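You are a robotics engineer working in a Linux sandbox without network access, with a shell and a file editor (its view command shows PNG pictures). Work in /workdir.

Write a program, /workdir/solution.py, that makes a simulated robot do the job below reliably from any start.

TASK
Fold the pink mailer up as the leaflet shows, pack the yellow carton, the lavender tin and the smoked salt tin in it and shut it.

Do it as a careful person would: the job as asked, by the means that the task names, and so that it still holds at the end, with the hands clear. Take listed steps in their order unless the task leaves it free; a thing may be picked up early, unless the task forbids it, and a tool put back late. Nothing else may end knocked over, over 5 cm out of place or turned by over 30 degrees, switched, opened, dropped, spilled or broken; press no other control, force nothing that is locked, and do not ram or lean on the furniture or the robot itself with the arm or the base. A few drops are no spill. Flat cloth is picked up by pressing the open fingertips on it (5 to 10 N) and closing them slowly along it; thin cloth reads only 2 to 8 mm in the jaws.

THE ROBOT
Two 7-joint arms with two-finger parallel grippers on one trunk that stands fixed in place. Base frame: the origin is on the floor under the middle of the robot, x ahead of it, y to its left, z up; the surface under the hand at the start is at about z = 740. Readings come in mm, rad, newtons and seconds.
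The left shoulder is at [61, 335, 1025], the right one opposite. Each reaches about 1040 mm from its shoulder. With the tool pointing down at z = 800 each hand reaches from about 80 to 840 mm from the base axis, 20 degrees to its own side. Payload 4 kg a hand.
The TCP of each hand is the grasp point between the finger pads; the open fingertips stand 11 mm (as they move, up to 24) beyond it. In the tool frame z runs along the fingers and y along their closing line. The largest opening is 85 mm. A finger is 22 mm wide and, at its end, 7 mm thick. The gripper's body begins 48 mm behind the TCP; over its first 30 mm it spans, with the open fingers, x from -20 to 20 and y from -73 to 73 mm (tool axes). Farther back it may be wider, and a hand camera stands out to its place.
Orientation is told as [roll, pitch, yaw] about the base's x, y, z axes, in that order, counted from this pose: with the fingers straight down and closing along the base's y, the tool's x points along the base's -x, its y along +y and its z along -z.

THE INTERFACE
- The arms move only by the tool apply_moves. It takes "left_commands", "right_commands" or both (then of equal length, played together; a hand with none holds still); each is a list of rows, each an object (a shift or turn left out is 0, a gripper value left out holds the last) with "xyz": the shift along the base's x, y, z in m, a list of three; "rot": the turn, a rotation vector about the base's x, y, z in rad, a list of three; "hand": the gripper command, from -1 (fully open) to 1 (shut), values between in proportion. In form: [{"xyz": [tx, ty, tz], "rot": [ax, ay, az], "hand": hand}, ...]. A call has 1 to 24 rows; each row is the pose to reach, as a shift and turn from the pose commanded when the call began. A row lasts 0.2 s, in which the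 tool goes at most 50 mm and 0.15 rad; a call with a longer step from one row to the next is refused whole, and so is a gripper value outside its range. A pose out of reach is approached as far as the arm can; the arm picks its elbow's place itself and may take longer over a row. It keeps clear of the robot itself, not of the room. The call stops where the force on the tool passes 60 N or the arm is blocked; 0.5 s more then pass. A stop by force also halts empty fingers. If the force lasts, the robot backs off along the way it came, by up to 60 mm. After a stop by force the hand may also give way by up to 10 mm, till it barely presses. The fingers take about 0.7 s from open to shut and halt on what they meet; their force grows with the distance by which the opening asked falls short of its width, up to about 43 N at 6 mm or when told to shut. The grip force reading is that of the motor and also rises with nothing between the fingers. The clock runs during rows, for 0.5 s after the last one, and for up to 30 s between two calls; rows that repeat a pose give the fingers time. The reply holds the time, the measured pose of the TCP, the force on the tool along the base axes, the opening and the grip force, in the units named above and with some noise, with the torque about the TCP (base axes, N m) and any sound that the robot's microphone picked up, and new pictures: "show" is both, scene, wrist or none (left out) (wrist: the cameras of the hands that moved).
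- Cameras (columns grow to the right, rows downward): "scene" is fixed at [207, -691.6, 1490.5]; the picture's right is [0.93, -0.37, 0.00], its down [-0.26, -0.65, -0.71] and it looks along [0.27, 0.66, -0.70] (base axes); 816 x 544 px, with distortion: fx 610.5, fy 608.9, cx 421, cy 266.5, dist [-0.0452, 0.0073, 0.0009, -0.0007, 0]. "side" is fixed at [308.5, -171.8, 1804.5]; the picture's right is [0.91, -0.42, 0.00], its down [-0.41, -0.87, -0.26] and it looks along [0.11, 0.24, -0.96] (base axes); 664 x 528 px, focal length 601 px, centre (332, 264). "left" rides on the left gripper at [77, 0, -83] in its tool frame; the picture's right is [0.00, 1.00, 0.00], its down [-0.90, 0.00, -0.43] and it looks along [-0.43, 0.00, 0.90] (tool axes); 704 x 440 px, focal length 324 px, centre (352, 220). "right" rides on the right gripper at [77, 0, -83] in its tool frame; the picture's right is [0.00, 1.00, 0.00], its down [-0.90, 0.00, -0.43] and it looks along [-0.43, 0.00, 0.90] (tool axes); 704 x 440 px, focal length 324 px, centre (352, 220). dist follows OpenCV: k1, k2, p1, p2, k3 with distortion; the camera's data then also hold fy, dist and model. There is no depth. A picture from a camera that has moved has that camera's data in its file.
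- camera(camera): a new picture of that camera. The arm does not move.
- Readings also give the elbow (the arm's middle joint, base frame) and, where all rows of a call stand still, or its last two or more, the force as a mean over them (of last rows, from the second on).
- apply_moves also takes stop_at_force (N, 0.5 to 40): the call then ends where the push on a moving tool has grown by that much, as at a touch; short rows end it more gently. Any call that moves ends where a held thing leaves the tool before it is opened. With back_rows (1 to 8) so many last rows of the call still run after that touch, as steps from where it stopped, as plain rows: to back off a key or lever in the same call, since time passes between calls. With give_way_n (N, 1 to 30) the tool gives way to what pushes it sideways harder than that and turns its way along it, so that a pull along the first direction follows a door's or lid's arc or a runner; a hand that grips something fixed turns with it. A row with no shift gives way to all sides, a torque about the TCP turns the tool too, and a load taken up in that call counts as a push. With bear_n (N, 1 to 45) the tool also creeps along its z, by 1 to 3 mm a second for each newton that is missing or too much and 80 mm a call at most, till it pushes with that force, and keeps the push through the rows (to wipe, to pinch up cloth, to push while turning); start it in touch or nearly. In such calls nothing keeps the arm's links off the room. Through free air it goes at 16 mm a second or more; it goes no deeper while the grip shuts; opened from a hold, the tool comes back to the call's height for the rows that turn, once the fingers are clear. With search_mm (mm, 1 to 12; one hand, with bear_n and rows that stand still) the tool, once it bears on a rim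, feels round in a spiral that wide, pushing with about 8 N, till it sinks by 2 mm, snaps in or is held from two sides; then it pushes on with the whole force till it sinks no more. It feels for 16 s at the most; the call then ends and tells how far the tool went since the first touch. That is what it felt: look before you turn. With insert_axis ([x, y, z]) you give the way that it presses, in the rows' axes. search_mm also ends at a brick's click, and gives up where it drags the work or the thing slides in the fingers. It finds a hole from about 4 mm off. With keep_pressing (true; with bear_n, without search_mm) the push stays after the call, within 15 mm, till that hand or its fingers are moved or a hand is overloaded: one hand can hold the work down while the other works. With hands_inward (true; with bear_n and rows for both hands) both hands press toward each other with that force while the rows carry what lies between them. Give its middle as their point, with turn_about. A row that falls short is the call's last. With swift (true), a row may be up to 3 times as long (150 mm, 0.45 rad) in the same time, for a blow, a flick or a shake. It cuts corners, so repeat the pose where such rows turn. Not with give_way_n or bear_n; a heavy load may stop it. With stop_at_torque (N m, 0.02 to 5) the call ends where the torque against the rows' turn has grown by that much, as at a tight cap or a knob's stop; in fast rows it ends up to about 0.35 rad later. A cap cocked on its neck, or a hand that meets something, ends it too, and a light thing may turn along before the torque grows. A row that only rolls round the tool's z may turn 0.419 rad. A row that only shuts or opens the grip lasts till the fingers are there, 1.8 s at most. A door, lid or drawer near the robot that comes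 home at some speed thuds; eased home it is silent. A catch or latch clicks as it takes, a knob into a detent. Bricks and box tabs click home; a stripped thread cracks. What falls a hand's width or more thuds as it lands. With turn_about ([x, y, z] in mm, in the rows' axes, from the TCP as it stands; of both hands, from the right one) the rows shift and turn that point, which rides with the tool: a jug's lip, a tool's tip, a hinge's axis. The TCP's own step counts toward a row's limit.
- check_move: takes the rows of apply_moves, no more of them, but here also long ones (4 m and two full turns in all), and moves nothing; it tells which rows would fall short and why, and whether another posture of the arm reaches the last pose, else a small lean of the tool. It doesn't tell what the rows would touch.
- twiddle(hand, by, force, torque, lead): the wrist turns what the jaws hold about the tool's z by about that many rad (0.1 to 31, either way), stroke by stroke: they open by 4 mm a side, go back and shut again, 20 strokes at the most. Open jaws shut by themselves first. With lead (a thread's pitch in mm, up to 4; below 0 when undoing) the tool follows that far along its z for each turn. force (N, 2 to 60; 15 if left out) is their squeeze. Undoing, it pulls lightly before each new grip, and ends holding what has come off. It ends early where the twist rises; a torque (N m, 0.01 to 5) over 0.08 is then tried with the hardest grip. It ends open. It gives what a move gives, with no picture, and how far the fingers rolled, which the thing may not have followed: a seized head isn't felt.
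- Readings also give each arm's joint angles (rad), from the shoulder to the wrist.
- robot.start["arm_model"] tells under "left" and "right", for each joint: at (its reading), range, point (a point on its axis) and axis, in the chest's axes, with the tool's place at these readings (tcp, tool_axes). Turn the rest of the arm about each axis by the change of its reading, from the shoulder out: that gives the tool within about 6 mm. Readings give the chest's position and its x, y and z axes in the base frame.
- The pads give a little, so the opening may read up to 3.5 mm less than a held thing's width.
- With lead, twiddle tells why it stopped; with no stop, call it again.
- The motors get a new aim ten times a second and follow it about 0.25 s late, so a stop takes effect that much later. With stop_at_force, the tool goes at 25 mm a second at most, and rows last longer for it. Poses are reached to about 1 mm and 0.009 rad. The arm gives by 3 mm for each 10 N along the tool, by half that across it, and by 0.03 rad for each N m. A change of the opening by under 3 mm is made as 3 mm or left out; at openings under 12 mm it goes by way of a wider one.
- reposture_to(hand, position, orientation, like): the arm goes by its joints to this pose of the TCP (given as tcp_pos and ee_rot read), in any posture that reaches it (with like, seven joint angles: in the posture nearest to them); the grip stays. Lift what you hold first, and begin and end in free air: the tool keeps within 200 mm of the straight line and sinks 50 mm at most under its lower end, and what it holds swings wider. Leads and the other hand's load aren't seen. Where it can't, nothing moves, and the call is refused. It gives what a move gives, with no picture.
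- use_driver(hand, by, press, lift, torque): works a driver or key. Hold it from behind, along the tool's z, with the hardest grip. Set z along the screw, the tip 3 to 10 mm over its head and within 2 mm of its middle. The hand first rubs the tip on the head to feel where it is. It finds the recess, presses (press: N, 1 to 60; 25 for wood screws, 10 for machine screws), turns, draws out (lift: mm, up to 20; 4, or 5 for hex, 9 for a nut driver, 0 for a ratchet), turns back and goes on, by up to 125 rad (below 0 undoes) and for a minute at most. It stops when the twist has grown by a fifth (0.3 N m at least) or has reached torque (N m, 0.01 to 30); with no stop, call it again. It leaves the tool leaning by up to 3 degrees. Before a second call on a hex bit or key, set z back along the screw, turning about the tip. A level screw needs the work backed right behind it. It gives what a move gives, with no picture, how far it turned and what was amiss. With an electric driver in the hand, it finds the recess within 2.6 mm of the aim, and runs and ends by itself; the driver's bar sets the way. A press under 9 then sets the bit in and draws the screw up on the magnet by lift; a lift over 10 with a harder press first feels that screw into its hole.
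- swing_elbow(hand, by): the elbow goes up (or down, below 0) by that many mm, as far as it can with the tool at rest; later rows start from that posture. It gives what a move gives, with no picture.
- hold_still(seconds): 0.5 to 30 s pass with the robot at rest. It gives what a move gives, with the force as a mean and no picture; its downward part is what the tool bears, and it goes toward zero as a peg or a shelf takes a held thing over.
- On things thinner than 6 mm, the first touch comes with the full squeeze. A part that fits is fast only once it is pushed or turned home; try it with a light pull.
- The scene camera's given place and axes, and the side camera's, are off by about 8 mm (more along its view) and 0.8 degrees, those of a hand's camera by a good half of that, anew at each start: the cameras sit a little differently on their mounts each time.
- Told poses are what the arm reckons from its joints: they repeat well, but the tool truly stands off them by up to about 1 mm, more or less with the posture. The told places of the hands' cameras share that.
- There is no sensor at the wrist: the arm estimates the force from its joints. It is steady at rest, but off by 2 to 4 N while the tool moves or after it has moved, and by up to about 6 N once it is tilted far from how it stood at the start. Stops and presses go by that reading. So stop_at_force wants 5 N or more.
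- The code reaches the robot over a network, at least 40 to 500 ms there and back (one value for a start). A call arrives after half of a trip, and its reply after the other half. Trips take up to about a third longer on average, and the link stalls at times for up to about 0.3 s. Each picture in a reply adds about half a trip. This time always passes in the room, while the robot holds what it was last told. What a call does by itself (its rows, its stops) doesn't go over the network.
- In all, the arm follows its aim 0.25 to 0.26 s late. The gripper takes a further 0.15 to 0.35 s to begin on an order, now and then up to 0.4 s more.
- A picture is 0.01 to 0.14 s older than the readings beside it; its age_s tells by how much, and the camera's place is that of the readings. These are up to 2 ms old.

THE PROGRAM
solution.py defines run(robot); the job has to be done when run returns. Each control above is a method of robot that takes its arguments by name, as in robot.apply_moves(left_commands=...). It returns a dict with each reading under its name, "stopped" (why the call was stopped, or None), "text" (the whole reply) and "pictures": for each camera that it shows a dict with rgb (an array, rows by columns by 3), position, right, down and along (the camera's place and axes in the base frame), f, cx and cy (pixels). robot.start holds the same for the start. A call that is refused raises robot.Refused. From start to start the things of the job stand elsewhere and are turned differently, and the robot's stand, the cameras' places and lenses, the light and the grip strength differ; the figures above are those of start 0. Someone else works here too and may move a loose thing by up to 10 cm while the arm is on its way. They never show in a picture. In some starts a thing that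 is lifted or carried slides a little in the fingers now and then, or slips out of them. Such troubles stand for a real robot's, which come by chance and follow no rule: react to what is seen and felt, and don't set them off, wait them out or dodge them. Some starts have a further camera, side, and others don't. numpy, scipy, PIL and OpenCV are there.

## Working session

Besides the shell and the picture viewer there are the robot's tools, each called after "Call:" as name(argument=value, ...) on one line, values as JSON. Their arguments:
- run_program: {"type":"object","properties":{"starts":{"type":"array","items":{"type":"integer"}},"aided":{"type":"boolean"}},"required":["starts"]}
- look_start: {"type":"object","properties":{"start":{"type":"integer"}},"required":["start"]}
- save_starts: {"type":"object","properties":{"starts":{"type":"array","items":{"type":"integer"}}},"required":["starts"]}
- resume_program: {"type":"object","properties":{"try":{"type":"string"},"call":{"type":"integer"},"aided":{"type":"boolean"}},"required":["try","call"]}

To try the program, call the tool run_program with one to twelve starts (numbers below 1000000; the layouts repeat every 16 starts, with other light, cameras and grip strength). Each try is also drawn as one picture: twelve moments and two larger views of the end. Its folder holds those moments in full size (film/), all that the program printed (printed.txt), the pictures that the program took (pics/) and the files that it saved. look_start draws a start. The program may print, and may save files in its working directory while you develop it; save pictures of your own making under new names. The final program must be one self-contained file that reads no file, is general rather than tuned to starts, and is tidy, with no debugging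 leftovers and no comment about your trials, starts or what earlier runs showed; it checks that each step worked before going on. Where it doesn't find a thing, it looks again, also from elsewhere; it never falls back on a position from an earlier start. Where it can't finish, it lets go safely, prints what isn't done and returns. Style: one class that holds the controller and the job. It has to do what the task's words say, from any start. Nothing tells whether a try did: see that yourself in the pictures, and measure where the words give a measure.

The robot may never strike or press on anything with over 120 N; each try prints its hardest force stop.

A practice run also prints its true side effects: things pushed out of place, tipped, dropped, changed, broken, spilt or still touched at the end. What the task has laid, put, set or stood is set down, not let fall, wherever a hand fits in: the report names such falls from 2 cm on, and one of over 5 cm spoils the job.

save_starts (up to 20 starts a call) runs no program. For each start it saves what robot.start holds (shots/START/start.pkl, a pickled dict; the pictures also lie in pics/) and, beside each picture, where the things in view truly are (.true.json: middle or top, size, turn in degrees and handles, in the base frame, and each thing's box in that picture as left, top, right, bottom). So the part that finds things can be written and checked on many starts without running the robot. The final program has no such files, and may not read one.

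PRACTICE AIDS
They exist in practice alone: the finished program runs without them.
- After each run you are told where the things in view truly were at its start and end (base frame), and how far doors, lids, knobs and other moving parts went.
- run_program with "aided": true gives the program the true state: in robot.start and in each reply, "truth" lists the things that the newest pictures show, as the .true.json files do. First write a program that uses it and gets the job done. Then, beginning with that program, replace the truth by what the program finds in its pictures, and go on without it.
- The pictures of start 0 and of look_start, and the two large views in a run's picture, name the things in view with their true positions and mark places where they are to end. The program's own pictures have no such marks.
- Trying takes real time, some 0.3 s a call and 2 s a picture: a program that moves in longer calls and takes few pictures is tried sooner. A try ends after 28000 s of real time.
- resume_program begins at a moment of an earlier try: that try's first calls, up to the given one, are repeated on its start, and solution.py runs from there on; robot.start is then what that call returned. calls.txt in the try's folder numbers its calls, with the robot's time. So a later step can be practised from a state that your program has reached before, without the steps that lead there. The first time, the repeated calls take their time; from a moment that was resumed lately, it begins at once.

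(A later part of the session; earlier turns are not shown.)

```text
truly, at the start (base frame, mm): pink mailer middle [403.0, 202.0, 741.0], turned -20.0 degrees; yellow carton middle [501.0, -36.0, 755.0], turned -104.0 degrees; pink mailer inside top [404.0, 205.0, 743.0], turned -20.0 degrees; lavender tin middle [657.0, -74.0, 756.0], turned -104.0 degrees; smoked salt tin middle [579.0, -55.0, 756.0], turned -104.0 degrees; orange prep tray middle [577.0, -55.0, 745.0], turned -104.0 degrees; napkin middle [576.0, -334.0, 757.0], its own corners [[554.0, -335.0, 740.0], [509.0, -407.0, 741.0], [603.0, -336.0, 741.0], [611.0, -210.0, 743.0]], 23% lying open; pink mailer right back ear middle [533.0, 242.0, 741.0], turned to 0.0 degrees (shut 90.0, open 0.0); pink mailer back wall middle [432.0, 281.0, 741.0], turned to -0.0 degrees (shut 90.0, open 0.0); pink mailer right outer wall middle [514.0, 160.0, 741.0], turned to -0.0 degrees (shut 90.0, open 0.0); pink mailer right lid wing middle [554.0, 325.0, 741.0], turned to 0.0 degrees (shut 90.0, open 0.0); pink mailer right wall top middle [546.0, 149.0, 741.0], turned to 0.0 degrees (shut 90.0, open 0.0); pink mailer lid middle [461.0, 359.0, 741.0], turned to -0.0 degrees (shut 90.0, open 0.0); pink mailer right front ear middle [476.0, 86.0, 741.0], turned to -0.0 degrees (shut 90.0, open 0.0); pink mailer right inner wall middle [577.0, 137.0, 741.0], turned to 0.0 degrees (shut 90.0, open 0.0); mailer leaflet middle [755.0, 308.0, 873.0], turned -99.0 degrees
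truly, at the end (base frame, mm): pink mailer middle [426.0, 229.0, 741.0], turned -90.0 degrees; yellow carton middle [402.0, 229.0, 754.0], turned -90.0 degrees; pink mailer inside top [430.0, 229.0, 743.0], turned -90.0 degrees; smoked salt tin middle [449.0, 209.0, 755.0], turned -104.0 degrees; pink mailer right wall top middle [425.0, 144.0, 803.0], turned to 89.9 degrees (shut 90.0, open 0.0); pink mailer left wall top middle [426.0, 315.0, 802.0], turned to 93.4 degrees (shut 90.0, open 0.0); pink mailer right outer wall middle [425.0, 141.0, 772.0], turned to 89.5 degrees (shut 90.0, open 0.0); pink mailer left outer wall middle [426.0, 318.0, 772.0], turned to 89.6 degrees (shut 90.0, open 0.0); pink mailer right lid wing middle [426.0, 152.0, 778.0], turned to 89.0 degrees (shut 90.0, open 0.0); pink mailer left lid wing middle [427.0, 307.0, 778.0], turned to 89.0 degrees (shut 90.0, open 0.0); pink mailer right front ear middle [395.0, 144.0, 771.0], turned to 89.5 degrees (shut 90.0, open 0.0); pink mailer left front ear middle [395.0, 315.0, 771.0], turned to 89.5 degrees (shut 90.0, open 0.0); pink mailer right inner wall middle [425.0, 148.0, 773.0], turned to 89.5 degrees (shut 90.0, open 0.0); pink mailer left inner wall middle [426.0, 311.0, 772.0], turned to 85.9 degrees (shut 90.0, open 0.0); pink mailer right back ear middle [455.0, 144.0, 770.0], turned to 89.5 degrees (shut 90.0, open 0.0); pink mailer left back ear middle [455.0, 315.0, 770.0], turned to 89.5 degrees (shut 90.0, open 0.0)
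truly, parts that move: pink mailer right back ear turns from 90 (shut) to 0 (open) degrees: 0 at the start, -78.8 to 169.8 on the way, 89.5 at the end; pink mailer back wall turns from 90 (shut) to 0 (open) degrees: -0 at the start, -0.1 to 163.8 on the way, 91.2 at the end; pink mailer right outer wall turns from 90 (shut) to 0 (open) degrees: -0 at the start, -0 to 90.5 on the way, 89.5 at the end; pink mailer right lid wing turns from 90 (shut) to 0 (open) degrees: 0 at the start, -0.2 to 163.2 on the way, 89 at the end; pink mailer right wall top turns from 90 (shut) to 0 (open) degrees: 0 at the start, -0.5 to 98.7 on the way, 89.9 at the end; pink mailer lid turns from 90 (shut) to 0 (open) degrees: -0 at the start, -2.1 to 91.4 on the way, 91.3 at the end; pink mailer right front ear turns from 90 (shut) to 0 (open) degrees: -0 at the start, -59.1 to 158.6 on the way, 89.5 at the end; pink mailer right inner wall turns from 90 (shut) to 0 (open) degrees: 0 at the start, 0 to 111.2 on the way, 89.5 at the end
The mailer is folded, packed and shut.

start 165: the program ran to its end; ended at 538 s after 265 calls; force stops 0; side effects: none; picture: runs/078_start165/film.png
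truly, at the start (base frame, mm): pink mailer middle [449.0, 219.0, 741.0], turned -42.0 degrees; yellow carton middle [498.0, -324.0, 755.0], turned 8.0 degrees; pink mailer inside top [452.0, 222.0, 743.0], turned -42.0 degrees; lavender tin middle [477.0, -166.0, 756.0], turned 8.0 degrees; smoked salt tin middle [488.0, -245.0, 756.0], turned 8.0 degrees; orange prep tray middle [488.0, -247.0, 745.0], turned 8.0 degrees; pink mailer right outer wall middle [539.0, 141.0, 741.0], turned to -0.0 degrees (shut 90.0, open 0.0); pink mailer right wall top middle [564.0, 118.0, 741.0], turned to 0.0 degrees (shut 90.0, open 0.0); pink mailer right back ear middle [586.0, 210.0, 741.0], turned to 0.0 degrees (shut 90.0, open 0.0); pink mailer right front ear middle [476.0, 85.0, 741.0], turned to -0.0 degrees (shut 90.0, open 0.0); pink mailer right inner wall middle [589.0, 96.0, 741.0], turned to 0.0 degrees (shut 90.0, open 0.0); pink mailer back wall middle [506.0, 283.0, 741.0], turned to -0.0 degrees (shut 90.0, open 0.0); pink mailer front wall middle [394.0, 156.0, 741.0], turned to 0.0 degrees (shut 90.0, open 0.0); pink mailer right lid wing middle [635.0, 279.0, 741.0], turned to 0.0 degrees (shut 90.0, open 0.0); mailer leaflet middle [770.0, 213.0, 873.0], turned -106.0 degrees; pink mailer lid middle [560.0, 345.0, 741.0], turned to -0.0 degrees (shut 90.0, open 0.0)
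truly, at the end (base frame, mm): pink mailer middle [424.0, 234.0, 741.0], turned -89.0 degrees; yellow carton middle [401.0, 235.0, 754.0], turned 90.0 degrees; pink mailer inside top [428.0, 234.0, 743.0], turned -89.0 degrees; lavender tin middle [446.0, 281.0, 755.0], turned 14.0 degrees; smoked salt tin middle [447.0, 216.0, 755.0], turned 9.0 degrees; pink mailer right wall top middle [425.0, 149.0, 802.0], turned to 90.5 degrees (shut 90.0, open 0.0); pink mailer left wall top middle [423.0, 319.0, 802.0], turned to 92.8 degrees (shut 90.0, open 0.0); pink mailer right outer wall middle [425.0, 145.0, 772.0], turned to 89.5 degrees (shut 90.0, open 0.0); pink mailer right lid wing middle [426.0, 157.0, 778.0], turned to 89.0 degrees (shut 90.0, open 0.0); pink mailer left outer wall middle [423.0, 323.0, 772.0], turned to 89.6 degrees (shut 90.0, open 0.0); pink mailer left lid wing middle [424.0, 311.0, 778.0], turned to 89.0 degrees (shut 90.0, open 0.0); pink mailer right front ear middle [394.0, 149.0, 771.0], turned to 89.5 degrees (shut 90.0, open 0.0); pink mailer right inner wall middle [425.0, 153.0, 772.0], turned to 88.8 degrees (shut 90.0, open 0.0); pink mailer left front ear middle [392.0, 319.0, 771.0], turned to 89.5 degrees (shut 90.0, open 0.0); pink mailer left inner wall middle [423.0, 315.0, 772.0], turned to 86.5 degrees (shut 90.0, open 0.0); pink mailer right back ear middle [454.0, 149.0, 770.0], turned to 89.5 degrees (shut 90.0, open 0.0)
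truly, parts that move: pink mailer right outer wall turns from 90 (shut) to 0 (open) degrees: -0 at the start, -0 to 90.5 on the way, 89.5 at the end; pink mailer right wall top turns from 90 (shut) to 0 (open) degrees: 0 at the start, -0.6 to 99.1 on the way, 90.5 at the end; pink mailer right back ear turns from 90 (shut) to 0 (open) degrees: 0 at the start, -78.8 to 170 on the way, 89.5 at the end; pink mailer right front ear turns from 90 (shut) to 0 (open) degrees: -0 at the start, -63.2 to 156.3 on the way, 89.5 at the end; pink mailer right inner wall turns from 90 (shut) to 0 (open) degrees: 0 at the start, 0 to 109.5 on the way, 88.8 at the end; pink mailer back wall turns from 90 (shut) to 0 (open) degrees: -0 at the start, -0 to 163.6 on the way, 91.2 at the end; pink mailer front wall turns from 90 (shut) to 0 (open) degrees: 0 at the start, 0 to 158.2 on the way, 89.2 at the end; pink mailer right lid wing turns from 90 (shut) to 0 (open) degrees: 0 at the start, -0.2 to 164.4 on the way, 89 at the end
The mailer is folded, packed and shut.

start 166: the program ran to its end; ended at 545 s after 266 calls; force stops 0; side effects: none; picture: runs/078_start166/film.png
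truly, at the start (base frame, mm): pink mailer middle [464.0, 230.0, 741.0], turned -73.0 degrees; yellow carton middle [673.0, 49.0, 755.0], turned -174.0 degrees; pink mailer inside top [468.0, 231.0, 743.0], turned -73.0 degrees; lavender tin middle [690.0, -110.0, 756.0], turned -174.0 degrees; smoked salt tin middle [682.0, -30.0, 756.0], turned -174.0 degrees; pink mailer left back ear middle [512.0, 358.0, 741.0], turned to 0.0 degrees (shut 90.0, open 0.0); pink mailer left outer wall middle [429.0, 344.0, 741.0], turned to -0.0 degrees (shut 90.0, open 0.0); pink mailer left wall top middle [420.0, 376.0, 741.0], turned to 0.0 degrees (shut 90.0, open 0.0); pink mailer left inner wall middle [410.0, 408.0, 741.0], turned to 0.0 degrees (shut 90.0, open 0.0); pink mailer left lid wing middle [596.0, 373.0, 741.0], turned to 0.0 degrees (shut 90.0, open 0.0); pink mailer back wall middle [545.0, 254.0, 741.0], turned to -0.0 degrees (shut 90.0, open 0.0); pink mailer left front ear middle [353.0, 310.0, 741.0], turned to -0.0 degrees (shut 90.0, open 0.0); pink mailer lid middle [624.0, 278.0, 741.0], turned to -0.0 degrees (shut 90.0, open 0.0); orange prep tray middle [681.0, -28.0, 745.0], turned -174.0 degrees; pink mailer right inner wall middle [518.0, 51.0, 741.0], turned to 0.0 degrees (shut 90.0, open 0.0); pink mailer front wall middle [383.0, 205.0, 741.0], turned to 0.0 degrees (shut 90.0, open 0.0)
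truly, at the end (base frame, mm): pink mailer middle [426.0, 260.0, 741.0], turned -90.0 degrees; yellow carton middle [405.0, 262.0, 754.0], turned -91.0 degrees; pink mailer inside top [430.0, 260.0, 743.0], turned -90.0 degrees; lavender tin middle [451.0, 306.0, 755.0], turned -168.0 degrees; smoked salt tin middle [448.0, 242.0, 755.0], turned -174.0 degrees; pink mailer right wall top middle [426.0, 175.0, 803.0], turned to 90.2 degrees (shut 90.0, open 0.0); pink mailer left wall top middle [426.0, 345.0, 802.0], turned to 92.8 degrees (shut 90.0, open 0.0); pink mailer right outer wall middle [426.0, 172.0, 772.0], turned to 89.5 degrees (shut 90.0, open 0.0); pink mailer left outer wall middle [426.0, 349.0, 772.0], turned to 89.6 degrees (shut 90.0, open 0.0); pink mailer left lid wing middle [427.0, 338.0, 778.0], turned to 89.0 degrees (shut 90.0, open 0.0); pink mailer right lid wing middle [427.0, 183.0, 778.0], turned to 89.1 degrees (shut 90.0, open 0.0); pink mailer left front ear middle [396.0, 346.0, 771.0], turned to 89.5 degrees (shut 90.0, open 0.0); pink mailer right front ear middle [395.0, 175.0, 771.0], turned to 89.5 degrees (shut 90.0, open 0.0); pink mailer right inner wall middle [426.0, 179.0, 773.0], turned to 89.1 degrees (shut 90.0, open 0.0); pink mailer left inner wall middle [426.0, 342.0, 772.0], turned to 86.5 degrees (shut 90.0, open 0.0); pink mailer right back ear middle [455.0, 175.0, 770.0], turned to 89.5 degrees (shut 90.0, open 0.0)
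truly, parts that move: pink mailer left back ear turns from 90 (shut) to 0 (open) degrees: 0 at the start, -78.8 to 158.8 on the way, 89.6 at the end; pink mailer left outer wall turns from 90 (shut) to 0 (open) degrees: -0 at the start, -0 to 90.4 on the way, 89.6 at the end; pink mailer left wall top turns from 90 (shut) to 0 (open) degrees: 0 at the start, -0.7 to 99.3 on the way, 92.8 at the end; pink mailer left inner wall turns from 90 (shut) to 0 (open) degrees: 0 at the start, 0 to 109.7 on the way, 86.5 at the end; pink mailer left lid wing turns from 90 (shut) to 0 (open) degrees: 0 at the start, 0 to 165.3 on the way, 89 at the end; pink mailer back wall turns from 90 (shut) to 0 (open) degrees: -0 at the start, -0.1 to 163.7 on the way, 91.2 at the end; pink mailer left front ear turns from 90 (shut) to 0 (open) degrees: -0 at the start, -70.6 to 160 on the way, 89.5 at the end; pink mailer lid turns from 90 (shut) to 0 (open) degrees: -0 at the start, -2.9 to 91.3 on the way, 91.3 at the end
The mailer is folded, packed and shut.

start 167: the program ran to its end; ended at 586 s after 287 calls; force stops 0; side effects: none; picture: runs/078_start167/film.png
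truly, at the start (base frame, mm): pink mailer middle [497.0, 163.0, 741.0], turned -91.0 degrees; yellow carton middle [622.0, -260.0, 755.0], turned -68.0 degrees; pink mailer inside top [501.0, 163.0, 743.0], turned -91.0 degrees; lavender tin middle [771.0, -200.0, 756.0], turned -68.0 degrees; smoked salt tin middle [697.0, -230.0, 756.0], turned -68.0 degrees; pink mailer back wall middle [582.0, 161.0, 741.0], turned to -0.0 degrees (shut 90.0, open 0.0); pink mailer left outer wall middle [500.0, 282.0, 741.0], turned to -0.0 degrees (shut 90.0, open 0.0); pink mailer front wall middle [413.0, 165.0, 741.0], turned to 0.0 degrees (shut 90.0, open 0.0); pink mailer left back ear middle [583.0, 270.0, 741.0], turned to 0.0 degrees (shut 90.0, open 0.0); pink mailer left front ear middle [416.0, 274.0, 741.0], turned to -0.0 degrees (shut 90.0, open 0.0); pink mailer left wall top middle [501.0, 316.0, 741.0], turned to 0.0 degrees (shut 90.0, open 0.0); pink mailer right outer wall middle [495.0, 44.0, 741.0], turned to -0.0 degrees (shut 90.0, open 0.0); pink mailer right back ear middle [578.0, 53.0, 741.0], turned to 0.0 degrees (shut 90.0, open 0.0); pink mailer lid middle [665.0, 160.0, 741.0], turned to -0.0 degrees (shut 90.0, open 0.0); pink mailer left inner wall middle [501.0, 349.0, 741.0], turned to 0.0 degrees (shut 90.0, open 0.0); pink mailer right front ear middle [412.0, 56.0, 741.0], turned to -0.0 degrees (shut 90.0, open 0.0)
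truly, at the end (base frame, mm): pink mailer middle [454.0, 231.0, 741.0], turned -90.0 degrees; yellow carton middle [430.0, 232.0, 754.0], turned 90.0 degrees; pink mailer inside top [458.0, 231.0, 743.0], turned -90.0 degrees; lavender tin middle [476.0, 278.0, 755.0], turned -64.0 degrees; smoked salt tin middle [477.0, 213.0, 755.0], turned -68.0 degrees; pink mailer right wall top middle [455.0, 146.0, 803.0], turned to 90.3 degrees (shut 90.0, open 0.0); pink mailer left wall top middle [454.0, 317.0, 802.0], turned to 92.8 degrees (shut 90.0, open 0.0); pink mailer right outer wall middle [455.0, 143.0, 772.0], turned to 89.5 degrees (shut 90.0, open 0.0); pink mailer right lid wing middle [456.0, 154.0, 778.0], turned to 89.0 degrees (shut 90.0, open 0.0); pink mailer left outer wall middle [454.0, 320.0, 772.0], turned to 89.6 degrees (shut 90.0, open 0.0); pink mailer right front ear middle [424.0, 146.0, 771.0], turned to 89.5 degrees (shut 90.0, open 0.0); pink mailer left lid wing middle [455.0, 309.0, 778.0], turned to 89.0 degrees (shut 90.0, open 0.0); pink mailer right inner wall middle [455.0, 150.0, 773.0], turned to 89.1 degrees (shut 90.0, open 0.0); pink mailer left front ear middle [423.0, 316.0, 771.0], turned to 89.5 degrees (shut 90.0, open 0.0); pink mailer left inner wall middle [454.0, 313.0, 772.0], turned to 86.5 degrees (shut 90.0, open 0.0); pink mailer right back ear middle [484.0, 146.0, 770.0], turned to 89.5 degrees (shut 90.0, open 0.0)
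truly, parts that move: pink mailer back wall turns from 90 (shut) to 0 (open) degrees: -0 at the start, -0 to 163.5 on the way, 91.2 at the end; pink mailer left outer wall turns from 90 (shut) to 0 (open) degrees: -0 at the start, -0 to 90.4 on the way, 89.6 at the end; pink mailer front wall turns from 90 (shut) to 0 (open) degrees: 0 at the start, 0 to 155.8 on the way, 89.2 at the end; pink mailer left back ear turns from 90 (shut) to 0 (open) degrees: 0 at the start, -78.8 to 156.5 on the way, 89.5 at the end; pink mailer left front ear turns from 90 (shut) to 0 (open) degrees: -0 at the start, -55.1 to 156.6 on the way, 89.5 at the end; pink mailer left wall top turns from 90 (shut) to 0 (open) degrees: 0 at the start, -0.5 to 98.2 on the way, 92.8 at the end; pink mailer right outer wall turns from 90 (shut) to 0 (open) degrees: -0 at the start, -0 to 90.5 on the way, 89.5 at the end; pink mailer right back ear turns from 90 (shut) to 0 (open) degrees: 0 at the start, -78.8 to 172 on the way, 89.5 at the end
packing the lavender tin: stopped in row 4 (right hand): the held thing left the tool; the commanded pose is now the measured one
The mailer is folded, packed and shut.
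```

```bash
cd /workdir && for s in 156 157 158 159 160 161 162 163 164 165 166 167; do echo "== $s"; cat runs/078_start$s/printed.txt; done; ls runs/078_start164 runs/078_start164/film
```

```text
== 156
The mailer is folded, packed and shut.
== 157
The mailer is folded, packed and shut.
== 158
The mailer is folded, packed and shut.
== 159
The mailer is folded, packed and shut.
== 160
The mailer is folded, packed and shut.
== 161
The mailer is folded, packed and shut.
== 162
The mailer is folded, packed and shut.
== 163
The mailer is folded, packed and shut.
== 164
The mailer is folded, packed and shut.
== 165
The mailer is folded, packed and shut.
== 166
The mailer is folded, packed and shut.
== 167
packing the lavender tin: stopped in row 4 (right hand): the held thing left the tool; the commanded pose is now the measured one
The mailer is folded, packed and shut.
runs/078_start164:
calls.txt
film
film.png
pics
printed.txt
solution.py

runs/078_start164/film:
00_0s.png
01_29s.png
02_56s.png
03_81s.png
04_114s.png
05_146s.png
06_179s.png
07_231s.png
08_294s.png
09_370s.png
10_458s.png
11_561s.png
```

View /workdir/runs/078_start164/film.png

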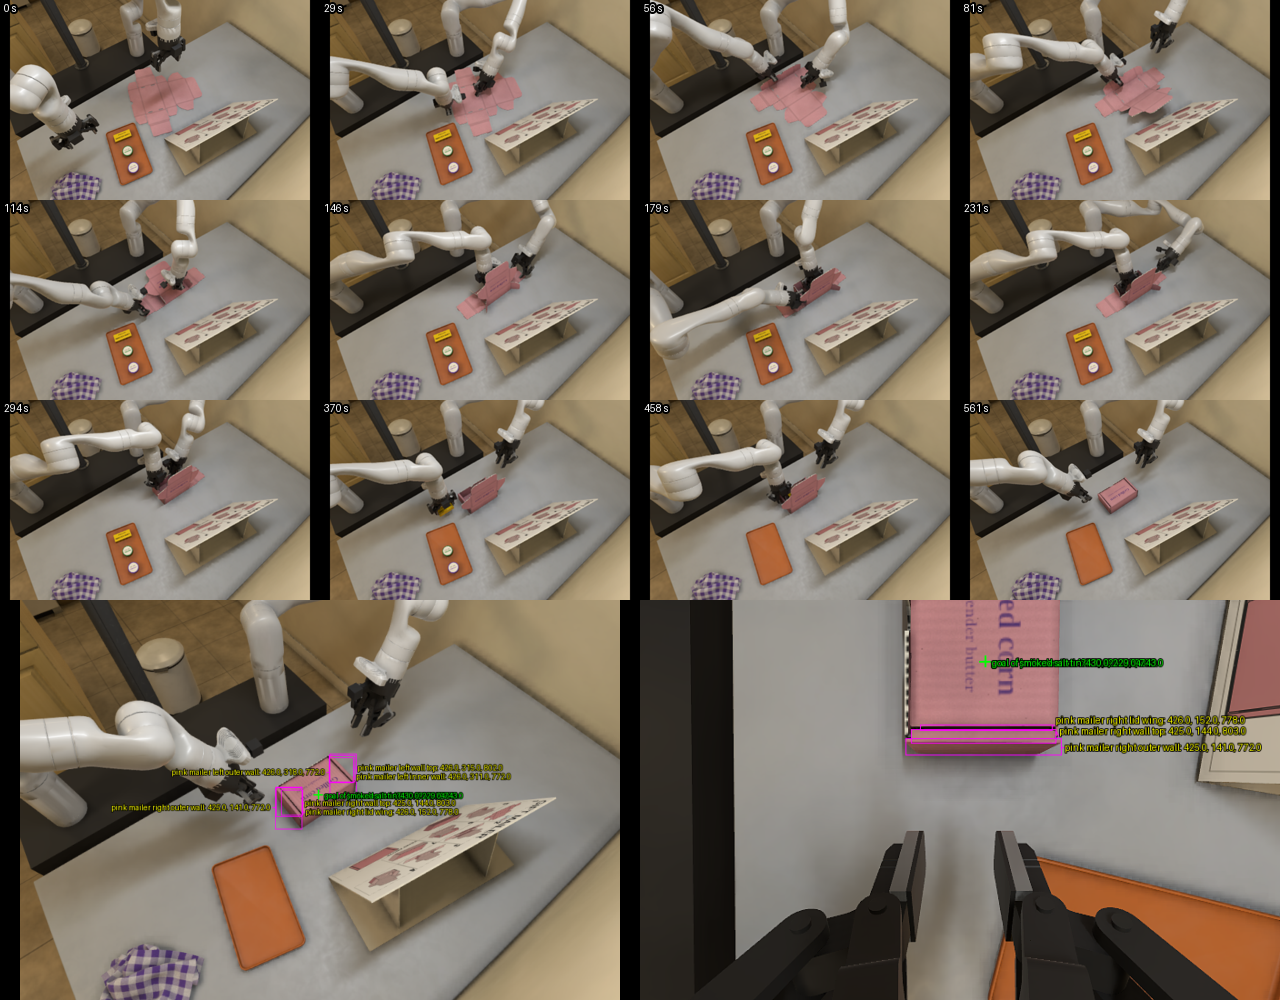

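```bash
cd /workdir && cat mont.py; ls runs/078_start164/pics | grep png | tail -30; echo; ls runs/078_start167/pics | grep png | tail -40
```

```text
"""python3 mont.py RUN cols item...   item = name[:x0,y0,x1,y1]; tiles scaled to one size"""
import sys,cv2,numpy as np,glob
run,cols=sys.argv[1],int(sys.argv[2]); d=glob.glob('runs/%s*'%run)[0]; W=1400//cols; ims=[]
for it in sys.argv[3:]:
    n,_,c=it.partition(':'); f=(glob.glob('%s/pics/%s.png'%(d,n)) or glob.glob('%s/film/%s*.png'%(d,n)) or glob.glob('%s/%s.png'%(d,n)))[0]; a=cv2.imread(f)
    if c: x0,y0,x1,y1=map(int,c.split(',')); a=a[y0:y1,x0:x1]
    a=cv2.resize(a,(W,int(a.shape[0]*W/a.shape[1])),interpolation=cv2.INTER_CUBIC); cv2.putText(a,n,(4,16),0,.55,(0,255,255),2); ims.append(a)
rows=[]
for i in range(0,len(ims),cols):
    r=ims[i:i+cols]; H=max(a.shape[0] for a in r); r=np.hstack([np.pad(a,((0,H-a.shape[0]),(0,0),(0,0))) for a in r]); rows.append(np.pad(r,((0,0),(0,W*cols-r.shape[1]),(0,0))))
cv2.imwrite('v/a.png',np.vstack(rows))
204_left.png
211_left.png
212_right.png
213_right.png
215_right.png
218_right.png
224_left.png
232_left.png
233_right.png
234_left.png
240_left.png
241_right.png
242_left.png
244_right.png
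247_right.png
253_left.png
260_left.png
261_right.png
262_right.png
266_left.png
272_left.png
273_right.png
282_left.png
283_right.png
287_right.png
294_left.png
295_right.png
300_right.png
311_left.png
312_right.png

190_left.png
191_right.png
193_right.png
195_right.png
201_left.png
209_left.png
210_right.png
211_right.png
213_right.png
215_right.png
222_left.png
228_left.png
229_right.png
230_right.png
233_right.png
235_right.png
241_left.png
249_left.png
250_right.png
251_left.png
257_left.png
258_right.png
259_left.png
261_right.png
263_right.png
270_left.png
277_left.png
278_right.png
279_right.png
283_left.png
289_left.png
290_right.png
299_left.png
300_right.png
304_right.png
311_left.png
312_right.png
316_right.png
328_left.png
329_right.png
```

```bash
cd /workdir && sed -n 1,330p solution.py
```

```text
"""Fold the pink mailer, pack the yellow carton and the two tins in it and shut it.

Lengths are in mm, angles in degrees.  Fingertip places are told in the mailer's frame: the origin is
on the table under the middle of its floor, X runs to the right along the front wall, Y toward the
back wall and the lid, Z up.  The mailer is followed with a model of hinged panels that is fitted to
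the pictures of the hand cameras.
"""
import re
from contextlib import suppress

import cv2
import numpy as np
from scipy.spatial.transform import Rotation

TABLE = 740.0
BOARD = 3.0
EX, EY, EZ = np.eye(3)
TOOL_DOWN = np.diag([-1.0, 1.0, -1.0])
SIDES = {'left': -1, 'right': 1}
OTHER = {'left': 'right', 'right': 'left'}
SHOULDER = {hand: np.array([60.0, -330.0 * s, 1025.0]) for hand, s in SIDES.items()}
POSE = ('x', 'y', 'yaw')
ITEMS = ('yellow carton', 'lavender tin', 'smoked salt tin')
EAR_FOLDED = 72.0
# How far a hand camera may sit off its mount (shift, turn) and the hand off its told place (shift).
MOUNT = {(hand, k): spread for hand in SIDES for k, spread in enumerate([5] * 3 + [0.5] * 3 + [0.6] * 3)}


def unit(v):
    v = np.asarray(v, float)
    return v / np.linalg.norm(v)


def turn(axis, angle):
    """Rotation matrix about a unit axis."""
    return cv2.Rodrigues(np.asarray(axis, float) * np.radians(angle))[0]


def polar(angle):
    return np.array([np.cos(np.radians(angle)), np.sin(np.radians(angle))])


def wrap(angle, period=360.0):
    return (angle + period / 2) % period - period / 2


def tip_length(opening):
    """How far the fingertips stand beyond the TCP at this opening."""
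    return np.sqrt(57.5 ** 2 - (opening / 2 - 5.7) ** 2) - 33.4


def lean(toward, angle, camera):
    """Tool axes with the wrist leaning toward one level direction and the camera facing another."""
    z = -np.array([*(unit(toward) * polar(angle)[1]), polar(angle)[0]])
    x = np.array([*camera, 0.0])
    x = unit(x - z * (x @ z))
    return np.column_stack([x, np.cross(z, x), z])


def upright(camera):
    """Tool axes with the fingers straight down and the camera facing a level direction."""
    return lean((1, 0), 0, camera)


def split_axes(axes, side):
    """Tool axes as a tilt (two values) and a heading of the camera that stays within the wrist's travel."""
    across = np.cross(-EZ, axes[:, 2])
    tilt = across * np.arctan2(np.linalg.norm(across), -axes[2, 2]) / max(np.linalg.norm(across), 1e-9)
    camera = cv2.Rodrigues(-tilt)[0] @ axes[:, 0]
    heading = np.degrees(np.arctan2(camera[1], camera[0]))
    return np.array([*np.degrees(tilt[:2]), wrap(heading - 45 * side) + 45 * side])


def join_axes(angles):
    return cv2.Rodrigues(np.radians([*angles[:2], 0]))[0] @ turn(EZ, angles[2] + 180) @ TOOL_DOWN


def side_point(side, outer, top, inner, along):
    """A point on the outside of an inner side wall, this far from its fold, at these three fold angles."""
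    x, z = ((88, 1.5) + 61 * polar(outer) + 6.5 * polar(outer + top) + along * polar(outer + top + inner)
            + 1.5 * polar(outer + top + inner - 90))
    return np.array([side * x, 0, z])


def lid_point(lid, along, tuck=0.0, down=0.0):
    """Y and Z of a point on the outside of the lid or, with tuck and down, of its tuck flap."""
    return (54, 62.5) + along * polar(90 + lid) + down * polar(90 + lid + tuck) + 1.5 * polar(lid + tuck)


def blank_panels():
    """The flat blank: name -> (parent, point on the hinge, hinge axis, convex outline)."""
    panels = {
        'floor': (None, (0, 0), (1, 0), [(-88, -54), (88, -54), (88, 54), (-88, 54)]),
        'front': ('floor', (0, -54), (-1, 0), [(-85, -115), (85, -115), (85, -54), (-85, -54)]),
        'back': ('floor', (0, 54), (1, 0), [(-85, 54), (85, 54), (85, 115), (-85, 115)]),
        'lid': ('back', (0, 115), (1, 0), [(-77.5, 115), (77.5, 115), (77.5, 219.5), (-77.5, 219.5)]),
        'tuck': ('lid', (0, 219.5), (1, 0), [(-72.5, 219.5), (72.5, 219.5), (72.5, 258), (66.3, 268.6), (55.5, 274.5),
                                             (-55.5, 274.5), (-66.3, 268.6), (-72.5, 258)])}
    for side, s in SIDES.items():
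        for name, parent, outline in (
                ('front ear', 'front', [(85, -113), (109.5, -112), (135, -97), (135, -57.5), (85, -57.5)]),
                ('back ear', 'back', [(85, 57.5), (135, 57.5), (135, 97), (109.5, 112), (85, 113)]),
                ('outer', 'floor', [(88, -55.5), (149.2, -55.5), (149.2, 55.5), (88, 55.5)]),
                ('top', side + ' outer', [(149.2, -51.3), (156, -51.3), (156, 51.3), (149.2, 51.3)]),
                ('inner', side + ' top', [(156, -51.3), (215.5, -48.7), (215.5, 48.7), (156, 51.3)]),
                ('wing', 'lid', [(77.5, 117), (90, 120), (101, 126.7), (111.3, 137), (121.5, 150), (129.3, 162),
                                 (129.3, 195.3), (77.5, 213.3)])):
            panels[side + ' ' + name] = (parent, (s * outline[0][0], 0), (0, -s),
                                         [(s * x, y) for x, y in outline][::s])
    return {name: (parent, np.array([*point, BOARD / 2]), np.array([*axis, 0.0]), np.array(outline, float))
            for name, (parent, point, axis, outline) in panels.items()}


PANELS = blank_panels()
FOLDS = tuple(PANELS)[1:]


def panel_shapes():
    """Per panel its corners, its bounding planes and which of these are pink (faces and folds, but not
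    cut edges); and points along all edges as rows of panel index, place and direction."""
    corners = np.zeros((len(PANELS), 16, 3))
    planes = np.zeros((len(PANELS), 10, 4), np.float32)
    pink = np.ones((len(PANELS), 10), bool)
    samples = []
    for i, (name, (_, _, _, outline)) in enumerate(PANELS.items()):
        hinges = [(point[:2], axis[:2]) for child, (parent, point, axis, _) in PANELS.items()
                  if parent and name in (child, parent)]
        corners[i] = [(*outline[k % len(outline)], z) for k in range(8) for z in (0, BOARD)]
        planes[i] = (0, 0, -1, 0)
        planes[i, 9] = (0, 0, 1, BOARD)
        for k, (a, b) in enumerate(zip(outline, np.roll(outline, -1, 0))):
            along = unit(b - a)
            normal = np.array([along[1], -along[0]])
            planes[i, k] = (*normal, 0, normal @ a)
            pink[i, k] = any(abs(normal @ axis) < 0.01 and abs(normal @ (a - point)) < 1 for point, axis in hinges)
            count = int(np.linalg.norm(b - a) / 7) + 1
            samples += [(i, *(a + (b - a) * (j + 0.5) / count), z, *along, 0)
                        for j in range(count) for z in (0, BOARD)]
    return corners, planes, pink, np.array(samples)


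CORNERS, PLANES, PLANE_IS_PINK, EDGE_POINTS = panel_shapes()


def panel_frames(model):
    """Rotations and shifts that take the panels from the flat blank to their places in the base frame."""
    frames = {'floor': (turn(EZ, model['yaw']), np.array([model['x'], model['y'], TABLE]))}
    for name in FOLDS:
        parent, point, axis, _ = PANELS[name]
        rot, shift = frames[parent]
        fold = turn(axis, model[name])
        frames[name] = rot @ fold, shift + rot @ (point - fold @ point)
    return np.array([f[0] for f in frames.values()]), np.array([f[1] for f in frames.values()])


def panel_corners(model):
    rots, shifts = panel_frames(model)
    return CORNERS @ rots.transpose(0, 2, 1) + shifts[:, None]


def cast_rays(origin, rays, frames):
    """Where each ray first meets the mailer, in ray lengths, and whether it is pink there."""
    rots, shifts = frames
    normals = PLANES[..., :3] @ rots.transpose(0, 2, 1)
    room = (PLANES[..., 3] - np.einsum('pkj,pj->pk', normals, origin - shifts)).astype(np.float32)
    slope = normals.astype(np.float32) @ rays.T.astype(np.float32) + np.float32(1e-9)
    reach = room[..., None] / slope
    entry = np.where(slope < 0, reach, -np.inf)
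    first = entry.max(1)
    first[(first <= 0) | (first > np.where(slope > 0, reach, np.inf).min(1))] = np.inf
    panel, ray = first.argmin(0), np.arange(len(rays))
    depth = first[panel, ray]
    return depth, np.isfinite(depth) & PLANE_IS_PINK[panel, entry[panel, :, ray].argmax(1)]


def clip_convex(points, heights):
    """Points that span the part of a convex body above a plane, from its points' heights over that plane."""
    above = heights > 0
    share = heights[above, None] / (heights[above, None] - heights[~above])
    cuts = points[above, None] + share[..., None] * (points[~above] - points[above, None])
    return np.vstack([points[above], cuts.reshape(-1, 3)])


def rectangle(length, width):
    return np.array([(-1, -1), (1, -1), (1, 1), (-1, 1)]) * (length / 2, width / 2)


CIRCLE = np.array([polar(a) for a in range(0, 360, 10)])
# Per thing: outlines from above, height, period of its yaw, ranges of log(red / green) and log(blue / green).
THINGS = {
    'blank': ([panel[3] for panel in PANELS.values()], BOARD, 360, (0.16, 1.2), (-0.3, 0.2)),
    'tray': ([rectangle(150, 260)], 8, 180, (0.4, 1.3), (-1.6, -0.33)),
    'yellow carton': ([rectangle(80, 36)], 22, 180, (-0.03, 0.33), (-3.0, -0.55)),
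    'lavender tin': ([CIRCLE * 23.5], 25, 1, (0.22, 1.2), (0.2, 2.0)),
    'smoked salt tin': ([CIRCLE * 23.5], 25, 1, (-2.0, -0.09), (-1.0, 0.1))}



class MailerJob:
    """Arm control, vision and the steps of the job."""

    def __init__(self, robot):
        self.robot = robot
        self.reply = robot.start
        self.room_cameras = [name for name in robot.start['pictures'] if name not in SIDES]
        self.model = dict.fromkeys(POSE + FOLDS + tuple(MOUNT), 0.0)
        self.loose = set()      # folds that are free to spring, and so are measured at each look
        self.locked = set()     # side walls that have clicked home
        self.load = None        # the item in the right hand, with the waypoint at which it was gripped
        self.tray = None        # place and yaw
        self.items = {}         # name -> last known place and yaw
        self.span = None        # x range of the table that the flat blank has shown to be free
        self.clicks = 0         # heard since the work on the present side wall began
        self.aim = {}           # hand -> commanded TCP, tool axes and opening
        for hand in SIDES:
            self.aim[hand] = (*self.tool_pose(hand), min(self.reply[hand + '_opening'], 85.0))

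    # ---------------------------------------------------------------- vision

    def picture(self, name):
        self.take(self.robot.camera(camera=name))
        return self.make_view(name, self.reply['pictures'][name])

    def room_pictures(self):
        return [self.picture(name) for name in self.room_cameras]

    def make_view(self, name, picture):
        """A picture with its white-balanced colours, how pink each pixel is and what the arms hide."""
        smooth = cv2.GaussianBlur(np.float32(picture['rgb']), (0, 0), 0.7)
        logs = np.log(smooth + 12)
        red, blue = logs[..., 0] - logs[..., 1], logs[..., 2] - logs[..., 1]
        grey = (abs(red) < 0.16) & (abs(blue) < 0.16) & (logs[..., 1] > 4.6)
        if grey.mean() > 0.03:
            red, blue = red - np.median(red[grey]), blue - np.median(blue[grey])
        pink = np.clip((red + 0.6 * np.minimum(blue, 0)) / 0.28, 0, 1)
        pink *= np.clip((blue + 0.42) / 0.12, 0, 1) * np.clip((0.3 - blue) / 0.12, 0, 1)
        view = dict(name=name, smooth=smooth, red=red, blue=blue, pink=pink,
                    position=np.array(picture['position'], float),
                    axes=np.array([picture['right'], picture['down'], picture['along']], float),
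                    focal=picture['f'], centre=np.array([picture['cx'], picture['cy']], float))
        hidden = np.zeros(pink.shape, np.uint8)
        position, axes = self.camera_pose(view, self.model)
        for part in self.arm_parts():
            shown = clip_convex(part, (part - position) @ axes[2] - 25)
            if len(shown):
                cv2.fillConvexPoly(hidden, cv2.convexHull(self.project(view, shown, self.model).astype(np.int32)), 1)
        view['hidden'] = cv2.dilate(hidden & (pink < 0.6), np.ones((7, 7))).astype(bool)
        vote = np.where(view['hidden'], 0, np.clip(4 * pink - 2, -1, 1)).astype(np.float32)
        view['votes'] = cv2.resize(vote, None, fx=0.25, fy=0.25, interpolation=cv2.INTER_AREA)
        return view

    def arm_parts(self):
        """Convex bodies, as points, that cover the grippers and the arms."""
        ball = np.array([(*(np.cos(b) * polar(a)), np.sin(b)) for a in range(0, 360, 45) for b in (-1.1, 0, 1.1)])
        parts = []
        for hand in SIDES:
            tcp, axes = self.tool_pose(hand)
            half = self.reply[hand + '_opening'] / 2
            tip = tip_length(2 * half) + 2
            pieces = [[(40, 96, -24, 24, -122, -84)], [(30, 75, -45, 45, -182, -134)], [(-58, 0, -20, 20, -126, -84)],
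                      [(-22, 22, -64, 64, -85, -48)]]
            for s in (-1, 1):
                pieces += [[(-13, 13, s * (half - 2), s * (half + 15), tip - 44, tip)],
                           [(-20, 20, s * (half - 2), s * (half + 30), tip - 52, tip - 40),
                            (-20, 20, s * 10, s * (64 + half / 4), -70, -55)]]
            parts += [tcp + np.array([(x, y, z) for box in piece for x in box[:2] for y in box[2:4] for z in box[4:]])
                      @ axes.T for piece in pieces]
            joints = tcp - 120 * axes[:, 2], tcp - 310 * axes[:, 2], self.reply[hand + '_elbow'], SHOULDER[hand]
            radii = (42, 56, 60, 62)
            parts += [np.vstack([ball * radii[k] + joints[k], ball * radii[k + 1] + joints[k + 1]]) for k in range(3)]
        return parts

    @staticmethod
    def camera_pose(view, model):
        """A camera's place and axes, set right by what the model knows of its mount."""
        if view['name'] not in SIDES:
            return view['position'], view['axes']
        mount = np.array([model[view['name'], k] for k in range(9)])
        return (view['position'] + mount[:3] @ view['axes'] + mount[6:],
                cv2.Rodrigues(np.radians(mount[3:6]))[0] @ view['axes'])

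    def project(self, view, points, model):
        position, axes = self.camera_pose(view, model)
        p = (points - position) @ axes.T
        return view['centre'] + view['focal'] * p[..., :2] / np.maximum(p[..., 2:], 10.0)

    def rays(self, view, pixels, model):
        """The camera's place, and rays through the pixels that are 1 long in the line of sight."""
        position, axes = self.camera_pose(view, model)
        flat = (np.atleast_2d(pixels) - view['centre']) / view['focal']
        return position, flat @ axes[:2] + axes[2]

    def sample(self, view, image, points):
        """An image's values where a two-dimensional array of points shows in it; 0 outside."""
        return cv2.remap(np.float32(image), np.float32(self.project(view, points, self.model)), None, cv2.INTER_LINEAR)

    def overlap(self, views, model):
        """How much more pink than not pink the model's silhouette covers."""
        corners, total = panel_corners(model), 0.0
        for view in views:
            mask = np.zeros(view['votes'].shape, np.uint8)
            for panel in (self.project(view, corners, model) - 1.5) * 4:
                cv2.fillConvexPoly(mask, cv2.convexHull(panel.astype(np.int32)), 1, cv2.LINE_8, 4)
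            total += view['votes'][mask > 0].sum()
        return total

    def match_silhouette(self, views, model, steps, rounds=4):
        """Pattern search for the best overlap; steps holds the first step of each free value."""
        best = self.overlap(views, model)
        for scale in 0.5 ** np.arange(rounds):
            for _ in range(12):
                before = best
                for key, step in steps.items():
                    for change in (step * scale, -step * scale):
                        trial = {**model, key: model[key] + change}
                        score = self.overlap(views, trial)
                        if score > best + 1:
                            model, best = trial, score
                            break
                if best == before:
                    break
        return model, best

    def find_edges(self, view, model, radius):
        """Edge points of the model that should show as a step from pink to not pink, each with the step
        found near it: rows of EDGE_POINTS, pixels found, outward normals, strengths and shifts."""
        frames = panel_frames(model)
        index = EDGE_POINTS[:, 0].astype(int)
        points = np.einsum('nij,nj->ni', frames[0][index], EDGE_POINTS[:, 1:4]) + frames[1][index]
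        pixels = self.project(view, points, model)
```

```bash
cd /workdir && python3 mont.py 078_start164 3 253_left 260_left 261_right 262_right 266_left 273_right
```

```text
(no output)
```

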